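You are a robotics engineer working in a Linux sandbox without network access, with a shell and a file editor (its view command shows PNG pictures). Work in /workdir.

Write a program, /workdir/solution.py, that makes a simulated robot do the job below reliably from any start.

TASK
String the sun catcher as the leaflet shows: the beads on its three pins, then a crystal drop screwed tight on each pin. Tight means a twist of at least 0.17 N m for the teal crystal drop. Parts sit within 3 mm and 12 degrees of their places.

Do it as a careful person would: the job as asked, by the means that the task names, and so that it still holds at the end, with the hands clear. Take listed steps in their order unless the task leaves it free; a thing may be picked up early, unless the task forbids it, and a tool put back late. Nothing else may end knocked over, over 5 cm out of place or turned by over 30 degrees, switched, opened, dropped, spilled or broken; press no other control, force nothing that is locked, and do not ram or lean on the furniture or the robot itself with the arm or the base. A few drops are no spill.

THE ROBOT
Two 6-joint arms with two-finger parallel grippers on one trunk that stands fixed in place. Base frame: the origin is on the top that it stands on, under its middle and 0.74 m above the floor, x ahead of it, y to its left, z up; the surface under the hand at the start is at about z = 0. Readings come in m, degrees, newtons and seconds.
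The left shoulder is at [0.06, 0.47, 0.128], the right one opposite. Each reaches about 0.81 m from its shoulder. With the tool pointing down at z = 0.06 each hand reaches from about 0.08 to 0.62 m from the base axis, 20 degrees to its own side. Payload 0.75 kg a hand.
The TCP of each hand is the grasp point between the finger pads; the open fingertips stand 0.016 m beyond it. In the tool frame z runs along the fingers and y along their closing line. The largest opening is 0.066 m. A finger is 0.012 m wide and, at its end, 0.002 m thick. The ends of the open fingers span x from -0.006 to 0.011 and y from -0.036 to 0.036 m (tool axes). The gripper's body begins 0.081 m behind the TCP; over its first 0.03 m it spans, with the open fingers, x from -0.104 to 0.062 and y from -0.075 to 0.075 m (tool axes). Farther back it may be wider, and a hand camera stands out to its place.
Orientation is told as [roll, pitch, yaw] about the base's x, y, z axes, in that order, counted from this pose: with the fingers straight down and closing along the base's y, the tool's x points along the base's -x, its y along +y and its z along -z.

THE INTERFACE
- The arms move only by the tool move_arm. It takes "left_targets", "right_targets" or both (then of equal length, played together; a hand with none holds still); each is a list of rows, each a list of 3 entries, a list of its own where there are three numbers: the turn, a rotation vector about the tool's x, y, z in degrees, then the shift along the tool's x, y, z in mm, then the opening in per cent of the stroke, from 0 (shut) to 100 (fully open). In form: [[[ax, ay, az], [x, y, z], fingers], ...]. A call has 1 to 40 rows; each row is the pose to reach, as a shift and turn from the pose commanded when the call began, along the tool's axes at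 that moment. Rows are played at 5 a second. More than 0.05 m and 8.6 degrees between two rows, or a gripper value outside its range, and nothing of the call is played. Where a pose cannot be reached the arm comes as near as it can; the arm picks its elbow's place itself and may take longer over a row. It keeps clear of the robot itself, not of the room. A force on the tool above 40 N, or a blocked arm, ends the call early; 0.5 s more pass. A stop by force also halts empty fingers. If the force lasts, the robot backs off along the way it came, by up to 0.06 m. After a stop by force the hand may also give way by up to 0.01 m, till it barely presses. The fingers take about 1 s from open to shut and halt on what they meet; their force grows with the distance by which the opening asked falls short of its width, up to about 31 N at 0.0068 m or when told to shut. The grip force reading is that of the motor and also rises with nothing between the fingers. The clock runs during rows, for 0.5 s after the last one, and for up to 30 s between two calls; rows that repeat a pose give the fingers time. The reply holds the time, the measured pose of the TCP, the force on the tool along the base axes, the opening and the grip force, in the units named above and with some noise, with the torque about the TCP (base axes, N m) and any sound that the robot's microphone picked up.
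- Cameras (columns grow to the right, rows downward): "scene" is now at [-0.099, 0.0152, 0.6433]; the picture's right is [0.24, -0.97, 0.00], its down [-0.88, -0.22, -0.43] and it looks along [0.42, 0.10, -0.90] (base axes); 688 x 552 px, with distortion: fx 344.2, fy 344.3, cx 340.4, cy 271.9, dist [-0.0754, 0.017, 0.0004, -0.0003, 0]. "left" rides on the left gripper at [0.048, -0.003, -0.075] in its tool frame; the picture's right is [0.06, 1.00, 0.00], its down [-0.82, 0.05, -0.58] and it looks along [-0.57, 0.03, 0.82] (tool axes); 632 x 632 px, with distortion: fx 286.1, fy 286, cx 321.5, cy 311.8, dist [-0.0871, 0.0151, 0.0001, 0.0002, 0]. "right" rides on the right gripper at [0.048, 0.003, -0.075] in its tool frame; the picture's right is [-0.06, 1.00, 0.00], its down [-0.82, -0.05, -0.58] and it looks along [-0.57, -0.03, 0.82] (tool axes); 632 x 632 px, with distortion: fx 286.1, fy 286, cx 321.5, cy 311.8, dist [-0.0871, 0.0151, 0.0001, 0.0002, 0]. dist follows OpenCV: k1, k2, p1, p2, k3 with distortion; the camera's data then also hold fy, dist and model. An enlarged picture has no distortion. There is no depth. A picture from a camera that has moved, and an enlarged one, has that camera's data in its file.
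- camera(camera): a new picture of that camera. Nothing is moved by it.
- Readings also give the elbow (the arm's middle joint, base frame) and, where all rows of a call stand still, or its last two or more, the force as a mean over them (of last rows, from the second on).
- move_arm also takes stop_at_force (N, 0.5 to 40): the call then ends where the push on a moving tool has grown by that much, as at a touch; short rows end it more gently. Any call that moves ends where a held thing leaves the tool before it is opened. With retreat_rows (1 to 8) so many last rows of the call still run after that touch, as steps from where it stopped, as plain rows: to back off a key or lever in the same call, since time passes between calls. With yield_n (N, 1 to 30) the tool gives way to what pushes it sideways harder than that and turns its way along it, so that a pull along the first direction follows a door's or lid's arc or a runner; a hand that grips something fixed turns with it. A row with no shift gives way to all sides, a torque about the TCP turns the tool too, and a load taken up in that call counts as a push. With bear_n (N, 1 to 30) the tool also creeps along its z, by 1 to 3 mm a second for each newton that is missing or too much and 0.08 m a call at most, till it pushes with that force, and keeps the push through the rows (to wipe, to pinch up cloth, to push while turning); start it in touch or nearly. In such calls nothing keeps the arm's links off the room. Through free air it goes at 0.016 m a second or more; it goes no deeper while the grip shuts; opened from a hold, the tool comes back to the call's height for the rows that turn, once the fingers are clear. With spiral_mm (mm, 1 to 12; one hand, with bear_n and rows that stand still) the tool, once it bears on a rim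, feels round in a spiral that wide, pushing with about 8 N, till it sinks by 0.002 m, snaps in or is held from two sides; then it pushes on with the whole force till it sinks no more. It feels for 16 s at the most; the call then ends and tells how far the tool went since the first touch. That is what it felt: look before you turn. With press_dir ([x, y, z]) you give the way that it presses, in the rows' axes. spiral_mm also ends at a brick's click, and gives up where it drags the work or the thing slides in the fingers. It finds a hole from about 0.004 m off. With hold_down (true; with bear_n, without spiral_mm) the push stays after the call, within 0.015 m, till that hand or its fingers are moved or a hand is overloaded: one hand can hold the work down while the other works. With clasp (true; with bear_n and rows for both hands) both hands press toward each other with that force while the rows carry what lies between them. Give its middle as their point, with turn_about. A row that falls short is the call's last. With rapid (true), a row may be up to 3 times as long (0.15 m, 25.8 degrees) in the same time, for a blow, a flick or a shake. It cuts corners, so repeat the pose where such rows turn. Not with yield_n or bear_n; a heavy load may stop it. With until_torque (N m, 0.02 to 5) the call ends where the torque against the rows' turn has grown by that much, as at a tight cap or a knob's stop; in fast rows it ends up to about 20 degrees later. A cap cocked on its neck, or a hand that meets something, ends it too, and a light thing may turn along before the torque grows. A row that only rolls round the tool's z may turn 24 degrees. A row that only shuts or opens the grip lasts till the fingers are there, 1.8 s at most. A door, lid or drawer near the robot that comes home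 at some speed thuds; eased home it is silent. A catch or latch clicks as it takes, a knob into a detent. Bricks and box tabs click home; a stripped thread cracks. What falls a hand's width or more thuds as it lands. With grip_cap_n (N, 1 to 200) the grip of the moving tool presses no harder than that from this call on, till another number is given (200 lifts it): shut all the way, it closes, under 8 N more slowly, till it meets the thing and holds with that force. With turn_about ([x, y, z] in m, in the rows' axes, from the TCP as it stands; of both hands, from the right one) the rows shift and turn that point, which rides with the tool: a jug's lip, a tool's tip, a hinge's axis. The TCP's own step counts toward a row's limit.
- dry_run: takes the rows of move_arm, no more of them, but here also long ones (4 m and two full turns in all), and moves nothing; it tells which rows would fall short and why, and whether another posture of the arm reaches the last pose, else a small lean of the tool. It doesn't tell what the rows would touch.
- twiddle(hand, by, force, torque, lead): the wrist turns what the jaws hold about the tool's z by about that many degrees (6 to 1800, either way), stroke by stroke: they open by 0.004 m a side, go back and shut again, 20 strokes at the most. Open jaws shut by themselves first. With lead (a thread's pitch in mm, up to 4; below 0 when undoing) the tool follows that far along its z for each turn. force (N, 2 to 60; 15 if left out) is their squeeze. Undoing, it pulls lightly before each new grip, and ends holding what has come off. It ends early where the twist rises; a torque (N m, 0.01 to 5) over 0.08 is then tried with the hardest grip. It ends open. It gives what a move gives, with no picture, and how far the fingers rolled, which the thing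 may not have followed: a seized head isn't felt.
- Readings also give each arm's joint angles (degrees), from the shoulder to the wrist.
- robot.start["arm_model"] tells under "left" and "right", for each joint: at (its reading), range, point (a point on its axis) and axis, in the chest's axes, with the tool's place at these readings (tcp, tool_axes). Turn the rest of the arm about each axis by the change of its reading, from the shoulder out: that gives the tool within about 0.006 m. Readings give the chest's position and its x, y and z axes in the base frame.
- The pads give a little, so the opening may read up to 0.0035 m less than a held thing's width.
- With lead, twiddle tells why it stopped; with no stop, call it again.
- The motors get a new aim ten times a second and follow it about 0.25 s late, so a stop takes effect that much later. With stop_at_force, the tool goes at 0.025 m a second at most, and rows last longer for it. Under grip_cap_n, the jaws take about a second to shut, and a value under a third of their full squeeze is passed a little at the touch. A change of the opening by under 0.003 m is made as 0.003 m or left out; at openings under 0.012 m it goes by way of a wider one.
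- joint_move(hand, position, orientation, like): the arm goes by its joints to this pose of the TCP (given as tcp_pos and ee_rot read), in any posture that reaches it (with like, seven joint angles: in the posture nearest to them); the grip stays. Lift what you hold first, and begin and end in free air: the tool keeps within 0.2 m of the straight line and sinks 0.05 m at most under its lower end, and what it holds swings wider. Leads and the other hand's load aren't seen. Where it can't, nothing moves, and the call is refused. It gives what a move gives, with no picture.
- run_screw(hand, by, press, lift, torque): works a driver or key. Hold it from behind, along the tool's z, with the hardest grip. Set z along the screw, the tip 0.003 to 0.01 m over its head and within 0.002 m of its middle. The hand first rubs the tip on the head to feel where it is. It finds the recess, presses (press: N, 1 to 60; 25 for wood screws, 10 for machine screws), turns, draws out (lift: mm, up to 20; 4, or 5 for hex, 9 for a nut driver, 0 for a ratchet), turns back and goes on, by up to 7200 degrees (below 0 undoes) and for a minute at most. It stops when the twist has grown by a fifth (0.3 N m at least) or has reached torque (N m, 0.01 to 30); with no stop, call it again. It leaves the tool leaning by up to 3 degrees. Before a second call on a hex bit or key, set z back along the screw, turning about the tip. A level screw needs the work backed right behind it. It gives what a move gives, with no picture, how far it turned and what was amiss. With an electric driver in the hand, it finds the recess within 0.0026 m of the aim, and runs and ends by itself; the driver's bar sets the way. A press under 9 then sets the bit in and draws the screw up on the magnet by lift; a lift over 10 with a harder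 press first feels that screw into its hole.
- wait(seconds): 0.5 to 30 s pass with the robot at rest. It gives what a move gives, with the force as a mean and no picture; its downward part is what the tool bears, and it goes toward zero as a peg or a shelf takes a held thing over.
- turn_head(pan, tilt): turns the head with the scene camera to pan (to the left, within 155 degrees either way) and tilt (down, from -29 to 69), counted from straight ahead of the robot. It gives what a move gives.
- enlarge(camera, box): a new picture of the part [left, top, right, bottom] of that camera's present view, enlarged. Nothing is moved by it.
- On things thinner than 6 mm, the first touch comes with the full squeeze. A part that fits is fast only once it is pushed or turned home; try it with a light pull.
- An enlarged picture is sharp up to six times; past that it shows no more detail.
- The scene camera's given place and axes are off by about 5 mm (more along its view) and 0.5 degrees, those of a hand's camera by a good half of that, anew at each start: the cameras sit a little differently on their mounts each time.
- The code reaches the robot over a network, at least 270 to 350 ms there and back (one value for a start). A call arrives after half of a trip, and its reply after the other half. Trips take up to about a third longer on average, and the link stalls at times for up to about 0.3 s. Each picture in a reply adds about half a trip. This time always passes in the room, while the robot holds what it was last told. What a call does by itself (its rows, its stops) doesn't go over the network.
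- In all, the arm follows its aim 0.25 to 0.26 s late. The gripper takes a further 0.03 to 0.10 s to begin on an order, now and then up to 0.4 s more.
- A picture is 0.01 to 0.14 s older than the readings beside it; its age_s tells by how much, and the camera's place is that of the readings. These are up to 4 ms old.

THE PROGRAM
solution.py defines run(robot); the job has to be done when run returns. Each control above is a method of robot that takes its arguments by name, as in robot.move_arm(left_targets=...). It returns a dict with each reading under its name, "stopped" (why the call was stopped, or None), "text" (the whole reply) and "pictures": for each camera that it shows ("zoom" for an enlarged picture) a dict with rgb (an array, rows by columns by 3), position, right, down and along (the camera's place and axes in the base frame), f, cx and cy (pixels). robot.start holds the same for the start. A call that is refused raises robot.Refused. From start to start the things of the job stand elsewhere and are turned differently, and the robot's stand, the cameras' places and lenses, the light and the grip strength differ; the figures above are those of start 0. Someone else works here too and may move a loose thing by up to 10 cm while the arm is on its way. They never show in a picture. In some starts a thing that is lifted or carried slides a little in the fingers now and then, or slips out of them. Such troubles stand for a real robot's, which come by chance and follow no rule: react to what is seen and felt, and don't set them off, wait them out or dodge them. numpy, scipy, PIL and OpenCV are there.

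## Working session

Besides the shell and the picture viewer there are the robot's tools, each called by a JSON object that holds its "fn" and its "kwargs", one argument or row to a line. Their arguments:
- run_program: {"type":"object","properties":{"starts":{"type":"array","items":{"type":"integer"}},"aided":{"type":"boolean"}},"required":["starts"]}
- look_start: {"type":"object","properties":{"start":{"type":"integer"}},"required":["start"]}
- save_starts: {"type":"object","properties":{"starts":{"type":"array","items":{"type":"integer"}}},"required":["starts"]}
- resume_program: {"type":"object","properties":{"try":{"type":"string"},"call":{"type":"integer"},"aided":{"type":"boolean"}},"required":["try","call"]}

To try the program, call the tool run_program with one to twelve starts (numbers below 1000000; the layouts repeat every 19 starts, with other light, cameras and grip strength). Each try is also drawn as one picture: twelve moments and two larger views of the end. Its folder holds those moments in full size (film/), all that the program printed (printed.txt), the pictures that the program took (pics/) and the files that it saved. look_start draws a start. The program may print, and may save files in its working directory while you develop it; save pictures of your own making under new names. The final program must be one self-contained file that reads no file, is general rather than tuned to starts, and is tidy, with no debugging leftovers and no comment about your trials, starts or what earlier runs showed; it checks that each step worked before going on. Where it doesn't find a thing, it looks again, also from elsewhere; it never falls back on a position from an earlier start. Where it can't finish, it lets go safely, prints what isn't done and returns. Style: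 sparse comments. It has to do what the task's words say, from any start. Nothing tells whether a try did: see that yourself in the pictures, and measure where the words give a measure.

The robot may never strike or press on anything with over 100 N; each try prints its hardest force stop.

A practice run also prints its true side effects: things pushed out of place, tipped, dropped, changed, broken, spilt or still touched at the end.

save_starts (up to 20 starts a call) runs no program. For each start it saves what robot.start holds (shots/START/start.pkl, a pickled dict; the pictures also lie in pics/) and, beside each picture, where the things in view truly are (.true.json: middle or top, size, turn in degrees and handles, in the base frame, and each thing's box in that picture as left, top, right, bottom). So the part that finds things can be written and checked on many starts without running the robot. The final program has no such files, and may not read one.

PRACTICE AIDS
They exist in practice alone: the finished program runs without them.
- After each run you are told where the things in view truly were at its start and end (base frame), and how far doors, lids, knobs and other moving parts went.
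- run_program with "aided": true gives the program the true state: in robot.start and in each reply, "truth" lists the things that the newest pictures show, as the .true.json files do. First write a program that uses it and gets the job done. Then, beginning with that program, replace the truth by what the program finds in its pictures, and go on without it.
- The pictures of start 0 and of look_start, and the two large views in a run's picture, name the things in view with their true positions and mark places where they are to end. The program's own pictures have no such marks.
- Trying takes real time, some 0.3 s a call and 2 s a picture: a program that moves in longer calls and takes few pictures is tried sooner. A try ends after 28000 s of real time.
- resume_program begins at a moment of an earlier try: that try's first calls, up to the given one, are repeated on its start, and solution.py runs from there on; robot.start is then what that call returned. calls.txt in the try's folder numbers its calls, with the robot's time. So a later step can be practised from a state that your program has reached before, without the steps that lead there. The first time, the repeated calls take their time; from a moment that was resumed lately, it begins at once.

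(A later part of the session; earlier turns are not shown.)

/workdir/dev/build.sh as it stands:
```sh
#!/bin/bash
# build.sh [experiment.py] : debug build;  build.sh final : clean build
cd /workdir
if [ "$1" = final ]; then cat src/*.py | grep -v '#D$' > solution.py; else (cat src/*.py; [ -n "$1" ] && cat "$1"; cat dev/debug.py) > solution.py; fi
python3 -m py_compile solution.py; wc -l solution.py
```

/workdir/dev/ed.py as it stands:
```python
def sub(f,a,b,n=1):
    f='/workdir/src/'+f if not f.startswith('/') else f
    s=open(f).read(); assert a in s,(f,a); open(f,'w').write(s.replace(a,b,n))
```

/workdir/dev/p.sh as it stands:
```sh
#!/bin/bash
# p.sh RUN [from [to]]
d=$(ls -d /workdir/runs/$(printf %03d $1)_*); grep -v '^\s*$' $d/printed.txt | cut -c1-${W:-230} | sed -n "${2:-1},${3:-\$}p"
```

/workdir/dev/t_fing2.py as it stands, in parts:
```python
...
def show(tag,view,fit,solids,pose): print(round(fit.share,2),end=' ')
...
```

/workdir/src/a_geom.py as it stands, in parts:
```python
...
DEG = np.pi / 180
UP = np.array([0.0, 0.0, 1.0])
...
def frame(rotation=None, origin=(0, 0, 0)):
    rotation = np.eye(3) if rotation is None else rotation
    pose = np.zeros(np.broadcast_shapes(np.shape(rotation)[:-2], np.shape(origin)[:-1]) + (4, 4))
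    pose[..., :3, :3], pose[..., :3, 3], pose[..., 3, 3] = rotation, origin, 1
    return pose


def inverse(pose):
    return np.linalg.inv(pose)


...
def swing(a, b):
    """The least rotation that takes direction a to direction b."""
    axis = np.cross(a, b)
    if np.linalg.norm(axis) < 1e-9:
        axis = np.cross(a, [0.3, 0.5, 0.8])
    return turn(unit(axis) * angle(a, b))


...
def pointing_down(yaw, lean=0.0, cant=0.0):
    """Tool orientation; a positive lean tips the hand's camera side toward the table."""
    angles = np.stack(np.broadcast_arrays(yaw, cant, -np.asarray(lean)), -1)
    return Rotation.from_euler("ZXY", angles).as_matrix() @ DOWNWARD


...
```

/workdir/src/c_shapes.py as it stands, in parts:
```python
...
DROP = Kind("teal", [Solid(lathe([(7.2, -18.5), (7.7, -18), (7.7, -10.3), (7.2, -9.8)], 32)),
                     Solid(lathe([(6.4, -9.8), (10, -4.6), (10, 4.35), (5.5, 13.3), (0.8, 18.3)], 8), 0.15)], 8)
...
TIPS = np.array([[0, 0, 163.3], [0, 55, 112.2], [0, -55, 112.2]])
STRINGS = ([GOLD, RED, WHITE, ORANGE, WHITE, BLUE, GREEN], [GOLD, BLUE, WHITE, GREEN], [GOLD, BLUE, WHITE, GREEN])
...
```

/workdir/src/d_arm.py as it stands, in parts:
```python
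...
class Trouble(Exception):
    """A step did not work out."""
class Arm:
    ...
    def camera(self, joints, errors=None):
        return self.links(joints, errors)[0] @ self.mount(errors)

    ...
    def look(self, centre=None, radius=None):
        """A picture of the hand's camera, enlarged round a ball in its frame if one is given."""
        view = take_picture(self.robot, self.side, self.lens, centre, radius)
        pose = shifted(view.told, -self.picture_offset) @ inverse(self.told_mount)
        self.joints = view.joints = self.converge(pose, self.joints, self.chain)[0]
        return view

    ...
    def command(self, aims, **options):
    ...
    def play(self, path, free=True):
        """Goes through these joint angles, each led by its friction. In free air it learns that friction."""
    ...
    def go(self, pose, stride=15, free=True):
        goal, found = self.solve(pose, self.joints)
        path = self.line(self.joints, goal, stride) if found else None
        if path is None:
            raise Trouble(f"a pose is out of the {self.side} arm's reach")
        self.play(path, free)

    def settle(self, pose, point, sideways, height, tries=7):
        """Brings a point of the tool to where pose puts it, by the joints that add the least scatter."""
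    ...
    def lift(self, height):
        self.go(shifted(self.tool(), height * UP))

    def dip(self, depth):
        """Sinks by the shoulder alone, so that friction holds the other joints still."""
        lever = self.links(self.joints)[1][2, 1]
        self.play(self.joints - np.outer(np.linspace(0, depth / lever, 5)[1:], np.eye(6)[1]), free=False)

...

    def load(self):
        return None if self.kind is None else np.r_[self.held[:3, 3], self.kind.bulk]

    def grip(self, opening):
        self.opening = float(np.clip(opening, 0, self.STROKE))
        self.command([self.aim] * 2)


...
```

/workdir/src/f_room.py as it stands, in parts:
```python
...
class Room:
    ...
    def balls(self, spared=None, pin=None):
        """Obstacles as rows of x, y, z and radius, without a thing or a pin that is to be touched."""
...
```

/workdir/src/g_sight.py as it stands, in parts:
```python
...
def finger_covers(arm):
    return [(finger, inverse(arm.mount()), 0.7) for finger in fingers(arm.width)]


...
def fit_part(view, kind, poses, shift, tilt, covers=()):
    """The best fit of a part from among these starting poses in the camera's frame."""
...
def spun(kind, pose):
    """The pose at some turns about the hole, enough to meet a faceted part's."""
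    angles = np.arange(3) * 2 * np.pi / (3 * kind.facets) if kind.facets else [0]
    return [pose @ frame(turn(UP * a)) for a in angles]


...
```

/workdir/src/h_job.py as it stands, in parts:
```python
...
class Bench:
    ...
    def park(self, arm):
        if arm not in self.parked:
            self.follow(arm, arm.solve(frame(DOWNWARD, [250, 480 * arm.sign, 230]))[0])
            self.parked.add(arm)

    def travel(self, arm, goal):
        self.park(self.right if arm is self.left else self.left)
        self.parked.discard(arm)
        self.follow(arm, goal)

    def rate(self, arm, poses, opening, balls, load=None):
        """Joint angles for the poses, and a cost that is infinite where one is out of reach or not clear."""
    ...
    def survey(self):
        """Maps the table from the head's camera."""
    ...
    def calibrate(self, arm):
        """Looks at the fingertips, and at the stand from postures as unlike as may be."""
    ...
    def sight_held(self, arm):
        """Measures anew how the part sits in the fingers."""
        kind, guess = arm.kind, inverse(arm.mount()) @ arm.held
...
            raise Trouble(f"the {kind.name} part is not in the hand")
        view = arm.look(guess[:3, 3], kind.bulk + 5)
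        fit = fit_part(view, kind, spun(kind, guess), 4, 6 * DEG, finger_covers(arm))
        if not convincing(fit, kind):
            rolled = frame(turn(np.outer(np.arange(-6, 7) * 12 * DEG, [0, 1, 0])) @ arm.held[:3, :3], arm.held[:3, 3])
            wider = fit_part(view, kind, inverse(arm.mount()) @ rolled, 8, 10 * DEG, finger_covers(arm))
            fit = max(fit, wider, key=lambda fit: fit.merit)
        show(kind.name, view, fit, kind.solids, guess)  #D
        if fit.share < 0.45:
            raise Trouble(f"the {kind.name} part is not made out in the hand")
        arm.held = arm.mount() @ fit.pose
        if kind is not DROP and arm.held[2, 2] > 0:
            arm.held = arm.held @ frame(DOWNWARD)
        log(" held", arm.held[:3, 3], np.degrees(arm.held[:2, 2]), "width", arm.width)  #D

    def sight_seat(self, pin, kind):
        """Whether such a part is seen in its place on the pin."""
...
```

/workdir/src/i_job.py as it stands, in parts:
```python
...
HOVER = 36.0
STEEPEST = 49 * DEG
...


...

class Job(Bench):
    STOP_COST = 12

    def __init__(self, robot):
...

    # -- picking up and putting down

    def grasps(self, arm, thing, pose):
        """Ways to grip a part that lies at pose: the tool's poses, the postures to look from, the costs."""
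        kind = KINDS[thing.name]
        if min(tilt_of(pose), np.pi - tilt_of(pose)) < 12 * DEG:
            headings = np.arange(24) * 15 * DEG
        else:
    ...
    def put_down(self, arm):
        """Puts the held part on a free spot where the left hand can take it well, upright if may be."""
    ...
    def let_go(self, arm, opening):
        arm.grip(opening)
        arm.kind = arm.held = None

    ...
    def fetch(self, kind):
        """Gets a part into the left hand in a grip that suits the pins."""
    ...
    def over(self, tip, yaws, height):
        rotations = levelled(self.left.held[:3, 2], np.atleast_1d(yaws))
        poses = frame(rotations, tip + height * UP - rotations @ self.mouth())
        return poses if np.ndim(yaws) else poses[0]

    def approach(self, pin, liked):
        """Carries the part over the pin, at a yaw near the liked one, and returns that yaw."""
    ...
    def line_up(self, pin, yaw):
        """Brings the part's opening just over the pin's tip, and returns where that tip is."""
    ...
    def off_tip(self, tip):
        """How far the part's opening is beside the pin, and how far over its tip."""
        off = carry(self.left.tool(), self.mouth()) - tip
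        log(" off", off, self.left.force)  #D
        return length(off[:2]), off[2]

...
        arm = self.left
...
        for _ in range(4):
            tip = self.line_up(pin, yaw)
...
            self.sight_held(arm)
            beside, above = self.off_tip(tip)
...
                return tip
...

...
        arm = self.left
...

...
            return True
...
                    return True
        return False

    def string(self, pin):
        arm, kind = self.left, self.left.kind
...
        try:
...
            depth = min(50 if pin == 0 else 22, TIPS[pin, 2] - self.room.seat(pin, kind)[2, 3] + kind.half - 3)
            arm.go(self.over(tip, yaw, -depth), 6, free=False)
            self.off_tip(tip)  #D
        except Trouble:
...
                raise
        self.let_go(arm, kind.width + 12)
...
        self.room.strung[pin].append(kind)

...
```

```bash
cd /workdir
python3 - <<'E'
import sys; sys.path.insert(0,'dev')
from ed import sub
s=open('src/i_job.py').read(); i=s.index('    def string(self, pin):')
s=s[:i]+'''    def enter(self, pin, yaw):
        """Sets the held part on the pin's tip, and returns where that tip is."""
        arm = self.left
        push, least = (6, 2.2) if arm.kind is DROP else (7, 3.5)
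        for _ in range(4):
            tip = self.line_up(pin, yaw)
            arm.dip(self.off_tip(tip)[1] + push)
            self.sight_held(arm)
            beside, above = self.off_tip(tip)
            if beside < 3 and above < -least:
                return tip
            arm.lift(16 - above)
        raise Trouble(f"the {arm.kind.name} part does not go on its pin")

    def withdraw(self, pin):
        """Lifts the hand straight up from the pin."""
        arm = self.left
        rise = TIPS[pin, 2] + (62 if pin in self.capped else 38) - arm.tool()[2, 3]
        if rise > 0:
            arm.lift(rise)

    def seated(self, pin, kind):
        """Whether the part is in its place; if it is not seen there at once, it is looked for from other sides."""
        if self.sight_seat(pin, kind):
            return True
        seat = (self.room.stand @ self.room.seat(pin, kind))[:3, 3]
        for yaw in np.array([0, 180, -90]) * DEG:
            rotations = pointing_down(yaw, np.array([20, 10, 0]) * DEG)
            poses = frame(rotations, seat - rotations[:, :, 2] * (TIPS[pin, 2] + 60 - seat[2]))
            joints, cost = self.rate(self.left, poses, self.left.opening, self.room.balls())
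            if cost.min() < np.inf:
                self.travel(self.left, joints[cost.argmin()])
                if self.sight_seat(pin, kind):
                    return True
        return False

    def string(self, pin):
        arm, kind = self.left, self.left.kind
        yaw = self.approach(pin, np.array([-55, 55, -55])[pin] * DEG)
        try:
            tip = self.enter(pin, yaw)
            depth = min(50 if pin == 0 else 22, TIPS[pin, 2] - self.room.seat(pin, kind)[2, 3] + kind.half - 3)
            arm.go(self.over(tip, yaw, -depth), 6, free=False)
            self.off_tip(tip)  #D
        except Trouble:
            if arm.holds():
                self.withdraw(pin)
                raise
        self.let_go(arm, kind.width + 12)
        self.withdraw(pin)
        if not self.seated(pin, kind):
            raise Trouble(f"the {kind.name} bead is not on its pin")
        self.room.strung[pin].append(kind)

    def regrip(self, drop):
        """Lets go of the drop, winds the wrist back and grips it again. drop is its pose; returns the new one."""
        arm = self.left
        self.let_go(arm, DROP.width + 12)
        arm.play(arm.joints + np.outer(np.linspace(0, 1, 30)[1:], ROLL) * (WOUND - arm.joints[5]))
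        guess = inverse(arm.camera(arm.joints)) @ drop
        view = arm.look(guess[:3, 3], DROP.bulk + 5)
        fit = fit_part(view, DROP, spun(DROP, guess), 4, 4 * DEG, finger_covers(arm))
        show("free", view, fit, DROP.solids, guess)  #D
        if fit.share < 0.45:
            raise Trouble("the drop did not stay on its pin")
        drop, tool = arm.camera(view.joints) @ fit.pose, arm.tool()
        upright = frame(swing(tool[:3, 2], -UP) @ tool[:3, :3], drop[:3, 3] + 7 * UP)
        arm.settle(upright, 7 * UP, 0.6, 1.2)
        arm.kind, arm.held = DROP, inverse(arm.tool()) @ drop
        arm.grip(0)
        return drop

    # -- the whole

    def recover(self):
        """Gets both hands empty and the map up to date."""
        for arm in self.arms:
            if arm.holds():
                self.put_down(arm)
            elif arm.kind:
                self.let_go(arm, 40)
        self.survey()

    def add(self, pin, kind):
        for attempt in range(8):
            try:
                if attempt:
                    self.recover()
                self.fetch(kind)
                return self.screw(pin) if kind is DROP else self.string(pin)
            except Trouble as trouble:
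                print(f"Trying again: {trouble}.")
        raise Trouble(f"the {kind.name} part could not be put on")
'''
s=s.replace('''class Job(Bench):
    STOP_COST = 12
''','''class Job(Bench):
    STOP_COST = 12

    def __init__(self, robot):
        super().__init__(robot)
        self.capped, self.rested = set(), UP
''').replace('STEEPEST = 49 * DEG\n','STEEPEST = 49 * DEG\nROLL = np.eye(6)[5]\nWOUND = 150 * DEG\n')
open('src/i_job.py','w').write(s)
sub('d_arm.py','''    def load(self):''','''    def holds(self):
        return self.kind is not None and self.width > self.kind.width - 7

    def load(self):''')
sub('h_job.py','if arm.width < kind.width - 7:','if not arm.holds():')
E
cat > dev/exp4.py <<'E'

def screw(job,pin):
    a=job.left
    yaw=job.approach(pin,np.array([70,70,-30])[pin]*DEG)
    tip=job.enter(pin,yaw); job.capped.add(pin)
    def roll(d,step=8,quiet=False,**o):
        n=int(np.ceil(abs(d)/step)); a.command(a.aim+np.outer(np.r_[np.arange(1,n+1)/n,1,1],ROLL)*d*DEG,**o)
        lag=(a.joints-a.aim)[5]/DEG; job.total-=d
        extra=[l for l in a.text.split('\n') if not l.startswith(('left_','right_','chest','head','time_s'))]
        if not quiet or lag>1.1: print('%.0f %.1f %.2f'%(job.total,lag,a.twist),*extra,end='|')
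        return lag
    job.total=0; tight=False
    for stroke in range(10):
        while a.joints[5]>-145*DEG and not tight:
            tight=(roll(-60,quiet=True) if job.total<1250 and a.joints[5]>-95*DEG else roll(-8,quiet=True))>1.3
        job.sight_held(a); job.off_tip(tip)
        if tight: break
        job.regrip(a.tool()@a.held)
    roll(3); job.regrip(a.tool()@a.held)
    if pin==1:
        for k in range(30): roll(-1,0.5)
    elif pin==2:
        for cap in (5,10,16):
            a.grip(30); a.opening=0; a.command([a.aim]*6,grip_cap_n=cap); print('\ncap',cap,a.width,[l for l in a.text.split('\n') if 'left_gripper' in l])
            for k in range(5): roll(-4,2)
        a.command([a.aim]*2,grip_cap_n=200)
    else:
        for k in range(10): roll(-10,5)
    print(); job.sight_held(a); job.off_tip(tip)
    roll(1.5); job.let_go(a,40); job.withdraw(pin); job.room.strung[pin].append(DROP)
Job.screw=screw

def run(robot):
    job=Job(robot)
    robot.turn_head(pan=5,tilt=60)
    job.survey()
    job.calibrate(job.left); job.room.things=[]; job.survey()
    for pin,kinds in enumerate(STRINGS):
        for kind in kinds: job.add(pin,kind)
    for pin in (1,2,0): job.add(pin,DROP)
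    job.park(job.left)
E
dev/build.sh dev/exp4.py
```

```text
1563 solution.py
```

{"fn": "run_program", "kwargs": {
  "starts": [1],
  "aided": true
}}

```text
start 1: the program ran to its end; ended at 2312 s after 1341 calls; force stops 0; side effects: none; picture: runs/013_start1/film.png
truly, at the start (base frame, m): gold spacer bead middle [0.134, 0.33, 0.005], turned 146.0 degrees; blue barrel bead middle [0.245, 0.445, 0.01], turned -98.0 degrees; white pearl bead middle [0.35, 0.069, 0.008], turned 117.0 degrees; green faceted bead middle [0.343, 0.362, 0.008], turned 62.0 degrees; gold spacer bead middle [0.085, -0.049, 0.005], turned 123.0 degrees; red round bead middle [0.047, 0.119, 0.009], turned -114.0 degrees; white pearl bead middle [0.21, -0.077, 0.008], turned 59.0 degrees; orange faceted bead middle [0.2, 0.227, 0.01], turned -168.0 degrees; white pearl bead middle [0.331, 0.197, 0.008], turned -52.0 degrees; blue barrel bead middle [0.24, -0.141, 0.01], turned 47.0 degrees; green faceted bead middle [0.286, -0.104, 0.008], turned -169.0 degrees; gold spacer bead middle [0.241, -0.031, 0.005], turned -81.0 degrees; blue barrel bead middle [0.384, 0.145, 0.01], turned -99.0 degrees; white pearl bead middle [0.305, 0.097, 0.008], turned -89.0 degrees; green faceted bead middle [0.225, 0.267, 0.008], turned 73.0 degrees; teal crystal drop middle [0.154, -0.145, 0.01], turned 22.0 degrees
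truly, at the end (base frame, m): blue barrel bead middle [0.225, 0.109, 0.132], turned -171.0 degrees; white pearl bead middle [0.232, 0.164, 0.083], turned 113.0 degrees; green faceted bead middle [0.232, 0.163, 0.098], turned 16.0 degrees; gold spacer bead middle [0.216, 0.053, 0.051], turned 63.0 degrees; red round bead middle [0.224, 0.109, 0.065], turned -99.0 degrees; white pearl bead middle [0.216, 0.054, 0.083], turned -13.0 degrees; orange faceted bead middle [0.225, 0.109, 0.097], turned 149.0 degrees; white pearl bead middle [0.224, 0.108, 0.08], turned -55.0 degrees; blue barrel bead middle [0.216, 0.054, 0.066], turned 76.0 degrees; green faceted bead middle [0.217, 0.055, 0.098], turned -131.0 degrees; gold spacer bead middle [0.233, 0.163, 0.051], turned 31.0 degrees; blue barrel bead middle [0.232, 0.164, 0.066], turned -95.0 degrees; white pearl bead middle [0.224, 0.109, 0.114], turned 165.0 degrees; green faceted bead middle [0.225, 0.109, 0.149], turned 47.0 degrees; teal crystal drop middle [0.224, 0.108, 0.175], turned 64.0 degrees; teal crystal drop middle [0.216, 0.054, 0.124], turned 166.0 degrees
```

```bash
cd /workdir; dev/p.sh 13 | wc -l; W=200 dev/p.sh 13 | grep -n -E '^(Trying|cal|dry|put|approach|Trace| tip| seat|SEAT)' | cut -c1-170 | head -120
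```

```text
593
10:cal left 6 6 [-0.6 -0.2 -0.1  3.  -0.6  3.4 -0.4 -0.1  0.5 -0.1] [ 1.3  1.7 -1.8] [ 0.4 -0.1 -0.1] [234.5 104.5] t 57.5
19:approach 0 -60.0 0.17 t 84.6
23: tip [235.8 104.7 162.9] [ 1.2  0.2 -0.4]
33: seat [0.8 0.8 0. ]
41:approach 0 -60.0 0.17 t 119.8
45: tip [235.7 104.8 163. ] [ 1.   0.3 -0.3]
55: seat [-0.2  1.1 -0.2]
63:approach 0 -60.0 0.17 t 156.2
67: tip [235.7 104.9 163.1] [ 1.   0.2 -0.2]
77: seat [ 0.3  0.1 -0.2]
85:approach 0 -60.0 0.17 t 196.0
89: tip [235.4 104.9 163. ] [ 0.6  0.2 -0.3]
99: seat [ 0.3  0.9 -0.9]
110:approach 0 -60.0 0.17 t 248.1
114: tip [235.5 104.9 163.2] [ 0.6  0.2 -0.1]
124: seat [-0.2  1.2 -0.5]
132:approach 0 -60.0 0.17 t 288.8
136: tip [235.4 104.8 163.3] [ 0.5  0.  -0. ]
146: seat [ 0.9  0.9 -1.5]
154:approach 0 -60.0 0.17 t 332.4
158: tip [235.7 104.7 163.3] [ 0.8 -0.   0. ]
168: seat [ 0.2  1.1 -1.4]
176:approach 1 60.0 0.18 t 368.8
180: tip [236.1 160.1 111.9] [ 0.4  0.4 -0.3]
190: seat [ 0.9  0.9 -0.2]
198:approach 1 60.0 0.17 t 413.6
202: tip [236.2 160.3 112.1] [ 0.3  0.4 -0.1]
212: seat [ 0.8  0.5 -0.3]
220:approach 1 60.0 0.17 t 450.5
224: tip [236.3 160.1 111.9] [ 0.3  0.2 -0.3]
234: seat [-0.5  1.   0. ]
242:approach 1 60.0 0.18 t 481.5
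246: tip [236.1 160.1 112.2] [0.1 0.1 0. ]
256: seat [-0.2 -0.1 -1. ]
264:approach 2 -60.0 0.17 t 519.7
268: tip [234.9  49.8 111.8] [ 0.3 -0.2 -0.4]
278: seat [-0.1 -0.9 -0.7]
286:approach 2 -10.0 1.99 t 560.3
290: tip [235.5  49.4 112.1] [ 0.9 -0.4 -0.1]
300: seat [ 0.3 -0.7  0.2]
308:approach 2 -60.0 0.17 t 596.6
312: tip [234.8  50.  112.1] [ 0.2  0.2 -0.1]
322: seat [ 0.1  0.3 -0.2]
330:approach 2 -10.0 2.42 t 629.9
334: tip [235.4  49.6 109.4] [ 1.  -0.3 -2.8]
344: seat [ 0.5  0.9 -0.1]
352:put teal False [190. 330.  10.] 0.58 [ 47.4 -19.3 145.   -3.1  57.3  43.4]
363:put teal True [280. 270.  10.] 1.78 [  12.8    7.8  129.4   46.1   70.7 -140.4]
374:approach 1 70.0 0.0 t 739.2
378: tip [235.8 160.1 112.7] [-0.1  0.3  0.5]
432:put teal True [310. 330.  10.] 3.86 [ 56.  -14.6 156.4 -83.8  37.6 -59.9]
443:approach 2 -60.0 1.06 t 1260.5
447: tip [234.4  49.8 112.3] [-0.1 -0.1  0.1]
506:cal right 4 4 [-1.  -1.3  1.3  3.8  0.6 -6.6  0.3  0.1 -2.  -0.2] [ 0.6  0.2 -0.8] [-0.1 -0.1 -0.1] [233.9 104.9] t 1787.3
517:put teal True [100.  60.  10.] 6.13 [ 74.4  25.5 102.4  62.5  35.2  89.7]
528:approach 0 70.0 0.0 t 1853.0
532: tip [234.7 106.  163.5] [0.8 1.2 0.2]
569:Trying again: the teal part is not made out in the hand.
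570:put teal True [130.  90.  10.] 1.7 [  79.9   12.9  106.3   -2.8   61.5 -134. ]
571:Trying again: the left arm was stopped: stopped in row 5 (left hand): the held thing left the tool; the commanded pose is now the measured one.
573:Trying again: no teal part is in sight.
575:Trying again: no teal part is in sight.
577:Trying again: no teal part is in sight.
579:Trying again: no teal part is in sight.
581:Trying again: no teal part is in sight.
583:Trying again: no teal part is in sight.
584:Traceback (most recent call last):
```

View /workdir/runs/013_start1/film.png

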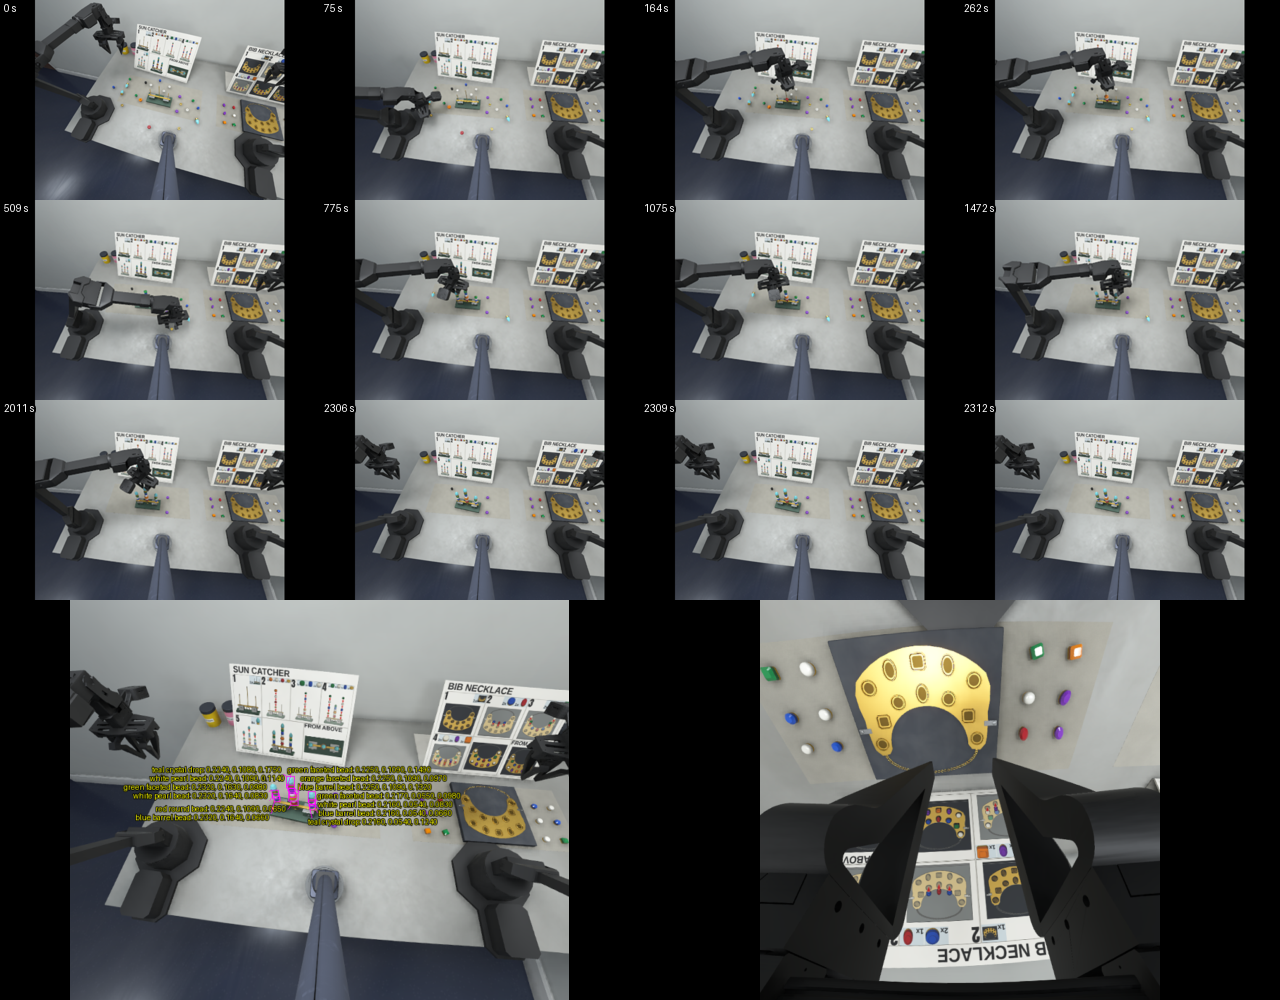

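```bash
cd /workdir; ls; wc -l src/*.py dev/*.py; cat dev/p.sh; cat dev/exp4.py
```

```text
__pycache__
dev
pics
runs
shots
solution.py
src
start0
view
    92 src/a_geom.py
   232 src/b_fit.py
    56 src/c_shapes.py
   231 src/d_arm.py
   103 src/e_plan.py
   140 src/f_room.py
   128 src/g_sight.py
   190 src/h_job.py
   321 src/i_job.py
    29 dev/base0.py
    41 dev/beads0.py
    35 dev/cal0.py
    18 dev/cam.py
    20 dev/col0.py
    29 dev/debug.py
     3 dev/ed.py
    18 dev/exp1.py
    43 dev/exp2.py
    28 dev/exp3.py
    41 dev/exp4.py
    25 dev/exp5.py
    16 dev/finger0.py
    39 dev/finger1.py
     8 dev/fits.py
    17 dev/hand0.py
    25 dev/kin0.py
    17 dev/lag0.py
    11 dev/lag1.py
    27 dev/lib.py
    10 dev/logs.py
     9 dev/mont.py
    45 dev/sfm0.py
    32 dev/shape0.py
    25 dev/shape1.py
    37 dev/shape2.py
    21 dev/shape3.py
    24 dev/shape4.py
    20 dev/shape5.py
    12 dev/shape6.py
    16 dev/stand0.py
    13 dev/stand1.py
    10 dev/t2.py
     9 dev/t_arm.py
     5 dev/t_drop.py
    11 dev/t_fing.py
    11 dev/t_fing2.py
    22 dev/t_flat.py
    12 dev/t_plate.py
     7 dev/top0.py
  2334 total
#!/bin/bash
# p.sh RUN [from [to]]
d=$(ls -d /workdir/runs/$(printf %03d $1)_*); grep -v '^\s*$' $d/printed.txt | cut -c1-${W:-230} | sed -n "${2:-1},${3:-\$}p"

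def screw(job,pin):
    a=job.left
    yaw=job.approach(pin,np.array([70,70,-30])[pin]*DEG)
    tip=job.enter(pin,yaw); job.capped.add(pin)
    def roll(d,step=8,quiet=False,**o):
        n=int(np.ceil(abs(d)/step)); a.command(a.aim+np.outer(np.r_[np.arange(1,n+1)/n,1,1],ROLL)*d*DEG,**o)
        lag=(a.joints-a.aim)[5]/DEG; job.total-=d
        extra=[l for l in a.text.split('\n') if not l.startswith(('left_','right_','chest','head','time_s'))]
        if not quiet or lag>1.1: print('%.0f %.1f %.2f'%(job.total,lag,a.twist),*extra,end='|')
        return lag
    job.total=0; tight=False
    for stroke in range(10):
        while a.joints[5]>-145*DEG and not tight:
            tight=(roll(-60,quiet=True) if job.total<1250 and a.joints[5]>-95*DEG else roll(-8,quiet=True))>1.3
        job.sight_held(a); job.off_tip(tip)
        if tight: break
        job.regrip(a.tool()@a.held)
    roll(3); job.regrip(a.tool()@a.held)
    if pin==1:
        for k in range(30): roll(-1,0.5)
    elif pin==2:
        for cap in (5,10,16):
            a.grip(30); a.opening=0; a.command([a.aim]*6,grip_cap_n=cap); print('\ncap',cap,a.width,[l for l in a.text.split('\n') if 'left_gripper' in l])
            for k in range(5): roll(-4,2)
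        a.command([a.aim]*2,grip_cap_n=200)
    else:
        for k in range(10): roll(-10,5)
    print(); job.sight_held(a); job.off_tip(tip)
    roll(1.5); job.let_go(a,40); job.withdraw(pin); job.room.strung[pin].append(DROP)
Job.screw=screw

def run(robot):
    job=Job(robot)
    robot.turn_head(pan=5,tilt=60)
    job.survey()
    job.calibrate(job.left); job.room.things=[]; job.survey()
    for pin,kinds in enumerate(STRINGS):
        for kind in kinds: job.add(pin,kind)
    for pin in (1,2,0): job.add(pin,DROP)
    job.park(job.left)
```

```bash
cd /workdir; W=1500 dev/p.sh 13 378 431 | cut -c1-900
```

```text
 tip [235.8 160.1 112.7] [-0.1  0.3  0.5]
  # 125 teal sh 0.81 rim 0.00 m 1.09 n 652 [ 0. -0. -0.] [ 0.  0. -0.]
 held [ 0.2 -0.1  7.6] [-0.8 -0.2] width 18.6
 settled True [ 0.2 -0.3  2.8] t 756.4 [ 0.4 -2.1  0. ]
 off [ 0.2 -0.3  2.8] [ 0.4 -2.1  0. ]
  # 126 teal sh 0.86 rim 0.00 m 1.15 n 668 [ 0.  -0.   0.1] [  0.9  26.3 -36.3]
 held [ 0.2 -0.1  7.7] [-1.9  0.4] width 18.6
 off [ 0.2 -0.5 -3.9] [-2.   1.1  0. ]
240 1.1 0.09 left joints allow a turn about the tool's z of: [60.0, -280.0]|  # 127 teal sh 0.80 rim 0.00 m 1.06 n 661 [-0.1  0.  -0. ] [-0.7  1.3  1.9]
 held [ 0.2 -0.2  7.7] [-1.4 -1.8] width 18.6
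 off [ 0.3 -0.3 -4.4] [-1.   0.4  1.4]
  # 128 free sh 0.88 rim 0.00 m 1.16 n 744 [ 0.2 -0.1  0. ] [0.1 0.3 0.2]
  # 129 teal sh 0.76 rim 0.00 m 1.04 n 627 [ 0.3 -0.2  0.3] [-1.2  0.8  2.1]
 held [ 0.3 -0.2  6.8] [-1.5 -2.1] width 18.4
 off [ 0.2  0.  -5.2] [ 0.6 -1.  -0.5]
  # 130 free sh 0.94 rim 0.00 m 1.20 n 672 [ 0.1 -0.4 -0.6] [0.1 0.2 0.3]
880 1.3 0.08 left joints allow a turn about the tool's z of: [20.0, -320.0]|  # 131 teal sh 0.88 rim 0.00 m 1.16 n 626 [ 0.2 -0.3  0.3] [ -2.4  28.5 -35.1]
 held [-0.1 -0.3  7.3] [-1.3 -2. ] width 18.4
 off [ 0.3 -0.1 -5.5] [ 0.  -1.2 -0.1]
  # 132 free sh 0.86 rim 0.00 m 1.14 n 669 [ 0.1 -0.2 -0.2] [ -0.3  27.9 -35.2]
  # 133 teal sh 0.78 rim 0.00 m 1.06 n 665 [-0.1  0.2 -0.3] [-1.6  1.3  0.9]
 held [ 0.5 -0.2  7.4] [-1.3 -2.2] width 18.6
 off [ 0.4 -0.1 -5.9] [-0.5  0.1  0. ]
  # 134 free sh 0.91 rim 0.00 m 1.19 n 745 [ 0.2 -0.  -0.2] [0.1 0.4 0.2]
  # 135 teal sh 0.81 rim 0.00 m 1.10 n 644 [ 0.3 -0.2  0.2] [-1.5  0.9  1.6]
 held [-0.  -0.2  7.4] [-1.  -2.2] width 18.4
 off [ 0.3 -0.2 -6.4] [ 0.9 -3.8  0.3]
  # 136 free sh 0.92 rim 0.00 m 1.15 n 656 [ 0.2 -0.2 -0.4] [ -0.5  27.7 -35.2]
  # 137 teal sh 0.88 rim 0.00 m 1.15 n 631 [-0.2  0.1 -0.3] [-1.4  1.4  0.6]
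 held [ 0.  -0.2  7.3] [-1.1 -2.1] width 18.6
 off [ 0.4  0.  -6.7] [-1.9  1.  -0.5]
  # 138 free sh 0.85 rim 0.00 m 1.12 n 729 [ 0.2 -0.4 -0.3] [0.1 0.4 0.2]
1852 1.1 0.09 left joints allow a turn about the tool's z of: [240.0, -100.0]|2020 1.1 0.07 left joints allow a turn about the tool's z of: [70.0, -270.0]|  # 139 teal sh 0.76 rim 0.00 m 1.02 n 618 [-0.  -0.4  0.1] [-1.5  1.1  1.1]
 held [ 0.5 -0.3  7.6] [-1.1 -2. ] width 18.6
 off [ 0.4  0.  -7.3] [ 0.4 -2.   0.2]
  # 140 free sh 0.94 rim 0.00 m 1.22 n 677 [ 0.3 -0.1 -0.6] [0.1 0.3 0.1]
2188 1.1 0.29 left joints allow a turn about the tool's z of: [200.0, -140.0]|2204 1.2 0.35 left joints allow a turn about the tool's z of: [190.0, -160.0]|2220 1.3 0.28 left joints allow a turn about the tool's z of: [170.0, -170.0]|  # 141 teal sh 0.91 rim 0.00 m 1.19 n 653 [-0.  -0.8 -0.4] [ -3.    6.4 -11.5]
 held [ 1.5 -0.1  7.8] [0.6 0.9] width 18.6
 off [-0.1  0.  -7.5] [ 0.3 -2.9  1.2]
2217 -0.8 -0.32 left joints allow a turn about the tool's z of: [170.0, -170.0]|  # 142 free sh 0.95 rim 0.00 m 1.21 n 666 [-0.3 -0.  -0. ] [  0.3  27.  -36.1]
2218 0.8 0.25 left joints allow a turn about the tool's z of: [320.0, -20.0]|2219 0.8 0.20 left joints allow a turn about the tool's z of: [320.0, -20.0]|2220 0.9 0.26 left joints allow a turn about the tool's z of: [320.0, -20.0]|2221 1.0 0.25 left joints allow a turn about the tool's z of: [320.0, -30.0]|2222 1.0 0.21 left joints allow a turn about the tool's z of: [320.0, -30.0]|2223 0.7 0.24 left joints allow a turn about the tool's z of: [320.0, -30.0]|2224 0.7 0.24 left joints allow a turn about the tool's z of: [310.0, -30.0]|2225 1.1 0.27 left joints allow a turn about the tool's z of: [310.0, -30.0]|2226 0.8 0.24 left joints allow a turn about the tool's z of: [310.0, -30.0]|2227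 0.7 0.21 left joints allow a turn about the tool's z of: [310.0, -30.0]|2228 1.2 0.31 left joints allow a turn about the tool's z of: [310.0, -30.0]|2229 0.9 0.26 left joints allow a turn about the tool
  # 143 teal sh 0.88 rim 0.00 m 1.17 n 646 [-0.1 -0.2 -0. ] [ -0.1   8.8 -13.4]
 held [-0.3 -0.1  7.5] [-1.9  0.8] width 18.6
 off [ 0.4 -0.3 -7.1] [-1.9  1.4  0.3]
2246 -0.4 -0.19 left joints allow a turn about the tool's z of: [290.0, -50.0]|plan teal [281.9 357.6   8. ] left 0.06 [ 27.4 -10.7 135.8  -2.8  55.4 128.2] t 1196.7
  # 144 teal sh 0.86 rim 0.00 m 1.14 n 598 [-1.5 -1.1 -3.2] [118.8 106.2 -81.7]
 at [284.8 355.   10. ] dz -0.01 tilt 89.73
plan teal [284.8 355.   10. ] left 17.12 [ 55.  -21.6 161.7 -78.2  35.7 112.9] t 1201.5
  # 145 teal sh 1.00 rim 0.00 m 1.30 n 735 [-1.   1.4 -6. ] [  -2.7  101.2 -147.8]
 at [285.2 353.3  10.5] dz 0.49 tilt 90.28
plan teal [285.2 353.3  10.5] left 16.66 [ 55.4 -21.3 161.3 -77.9  36.  113. ] t 1209.8
 take True [ 1.7  0.6 10.5] t 1222.5
  # 146 teal sh 0.80 rim 0.00 m 1.12 n 611 [-0.1 -0.6  0. ] [-0.1  0.1 -0.1]
 held [ 2.2 -0.1 10.8] [41.6  0.5] width 18.6
```

```bash
cd /workdir; W=6000 dev/p.sh 13 378 580 | sed -E "s/ left joints allow a turn about the tool's z of: \[[^]]*\]//g" | sed -n '46,50p;68,130p' | grep -v '^  #' | cut -c1-900
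```

```text
 at [284.8 355.   10. ] dz -0.01 tilt 89.73
plan teal [284.8 355.   10. ] left 17.12 [ 55.  -21.6 161.7 -78.2  35.7 112.9] t 1201.5
 at [285.2 353.3  10.5] dz 0.49 tilt 90.28
 held [ 0.5 -0.2  6.8] [-0.9 -0.6] width 18.4
 tip [234.4  49.8 112.3] [-0.1 -0.1  0.1]
 held [ 0.5 -0.2  6.8] [-0.8 -0.6] width 18.4
 settled True [-0.1  0.3  2.6] t 1277.8 [-1.7  1.7 -1.1]
 off [-0.1  0.3  2.6] [-1.7  1.7 -1.1]
 held [ 0.7 -0.2  6.9] [ 0.7 -0.4] width 18.4
 off [ 0.1  0.2 -3.5] [-0.8  1.9  1.5]
 held [ 0.6 -0.2  7. ] [-1.7 -0.6] width 18.4
 off [ 0.5  0.1 -4.1] [-2.5  3.7  0.3]
 held [ 0.6 -0.2  8. ] [-1.8 -0.8] width 18.6
 off [ 0.6 -0.  -4.5] [-0.3  3.  -0.5]
 held [-0.1 -0.2  6.8] [-1.8 -1.2] width 18.6
 off [ 0.6 -0.1 -4.7] [-0.5 -1.4  0.3]
 held [ 0.8 -0.3  6.9] [-1.9 -1.3] width 18.4
 off [ 0.4  0.1 -5.1] [-0.3 -0.3  0.6]
 held [-0.4 -0.2  6.9] [-1.6 -1.4] width 18.6
 off [ 0.3 -0.1 -5.7] [-1.1  1.8  1.2]
 held [ 0.3 -0.3  7.4] [-1.8 -1.4] width 18.4
 off [ 0.1  0.  -6.1] [-1.3 -0.7  0.6]
 held [-0.3 -0.2  7.2] [-1.5 -1.5] width 18.6
 off [ 0.2  0.2 -6.3] [0.  0.7 0.1]
2188 1.1 0.29|2196 1.1 0.36|  # 168 teal sh 0.89 rim 0.00 m 1.20 n 649 [ 0.2 -2.1 -1.1] [ 0.1  4.  -2. ]
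 held [ 2.6 -0.3  6.2] [-2.3 -1.6] width 18.4
 off [-1.   0.2 -6.7] [-2.1  1.  -0.7]
2252 1.2 0.33|2268 1.2 0.36|2308 1.3 0.34|  # 170 teal sh 0.92 rim 0.00 m 1.19 n 638 [ 0.  -3.  -2.3] [ -0.9   7.2 -12.2]
 held [ 4.  -0.1  7.3] [-0.8  1.5] width 18.6
 off [-1.6  0.  -7.2] [ 0.5  1.8 -1. ]
2305 -0.6 -0.28|  # 171 free sh 0.83 rim 0.00 m 1.13 n 698 [-0.2 -0.1  0.1] [  0.1  26.2 -35.3]
cap 5 19.2 ['left_gripper_force: 5.2']
2309 0.7 0.11|2313 0.6 0.10|2317 0.8 0.14|2321 0.5 0.16|2325 0.7 0.16|
cap 10 19.2 ['left_gripper_force: 9.0']
2329 0.8 0.09|2333 0.5 0.20|2337 1.0 0.15|2341 1.0 0.17|2345 0.8 0.15|
cap 16 18.8 ['left_gripper_force: 14.4']
2349 0.8 0.17|2353 0.8 0.20|2357 0.9 0.23|2361 0.9 0.18|2365 0.9 0.21|
 held [-0.8 -0.1  8.1] [-0.1  1.7] width 18.6
 off [-1.7  0.2 -6.7] [-1.4  1.3  0.3]
2364 -0.6 -0.18|plan teal [ 150.4 -149.2    8. ] right 12.02 [ 74.3   4.  118.6  -0.   57.4  -0.8] t 6.5
cal right 4 4 [-1.  -1.3  1.3  3.8  0.6 -6.6  0.3  0.1 -2.  -0.2] [ 0.6  0.2 -0.8] [-0.1 -0.1 -0.1] [233.9 104.9] t 1787.3
plan teal [ 150.4 -149.2    8. ] right 12.0 [ 75.2   5.6 117.4  -3.8  56.7 125.8] t 1787.3
```

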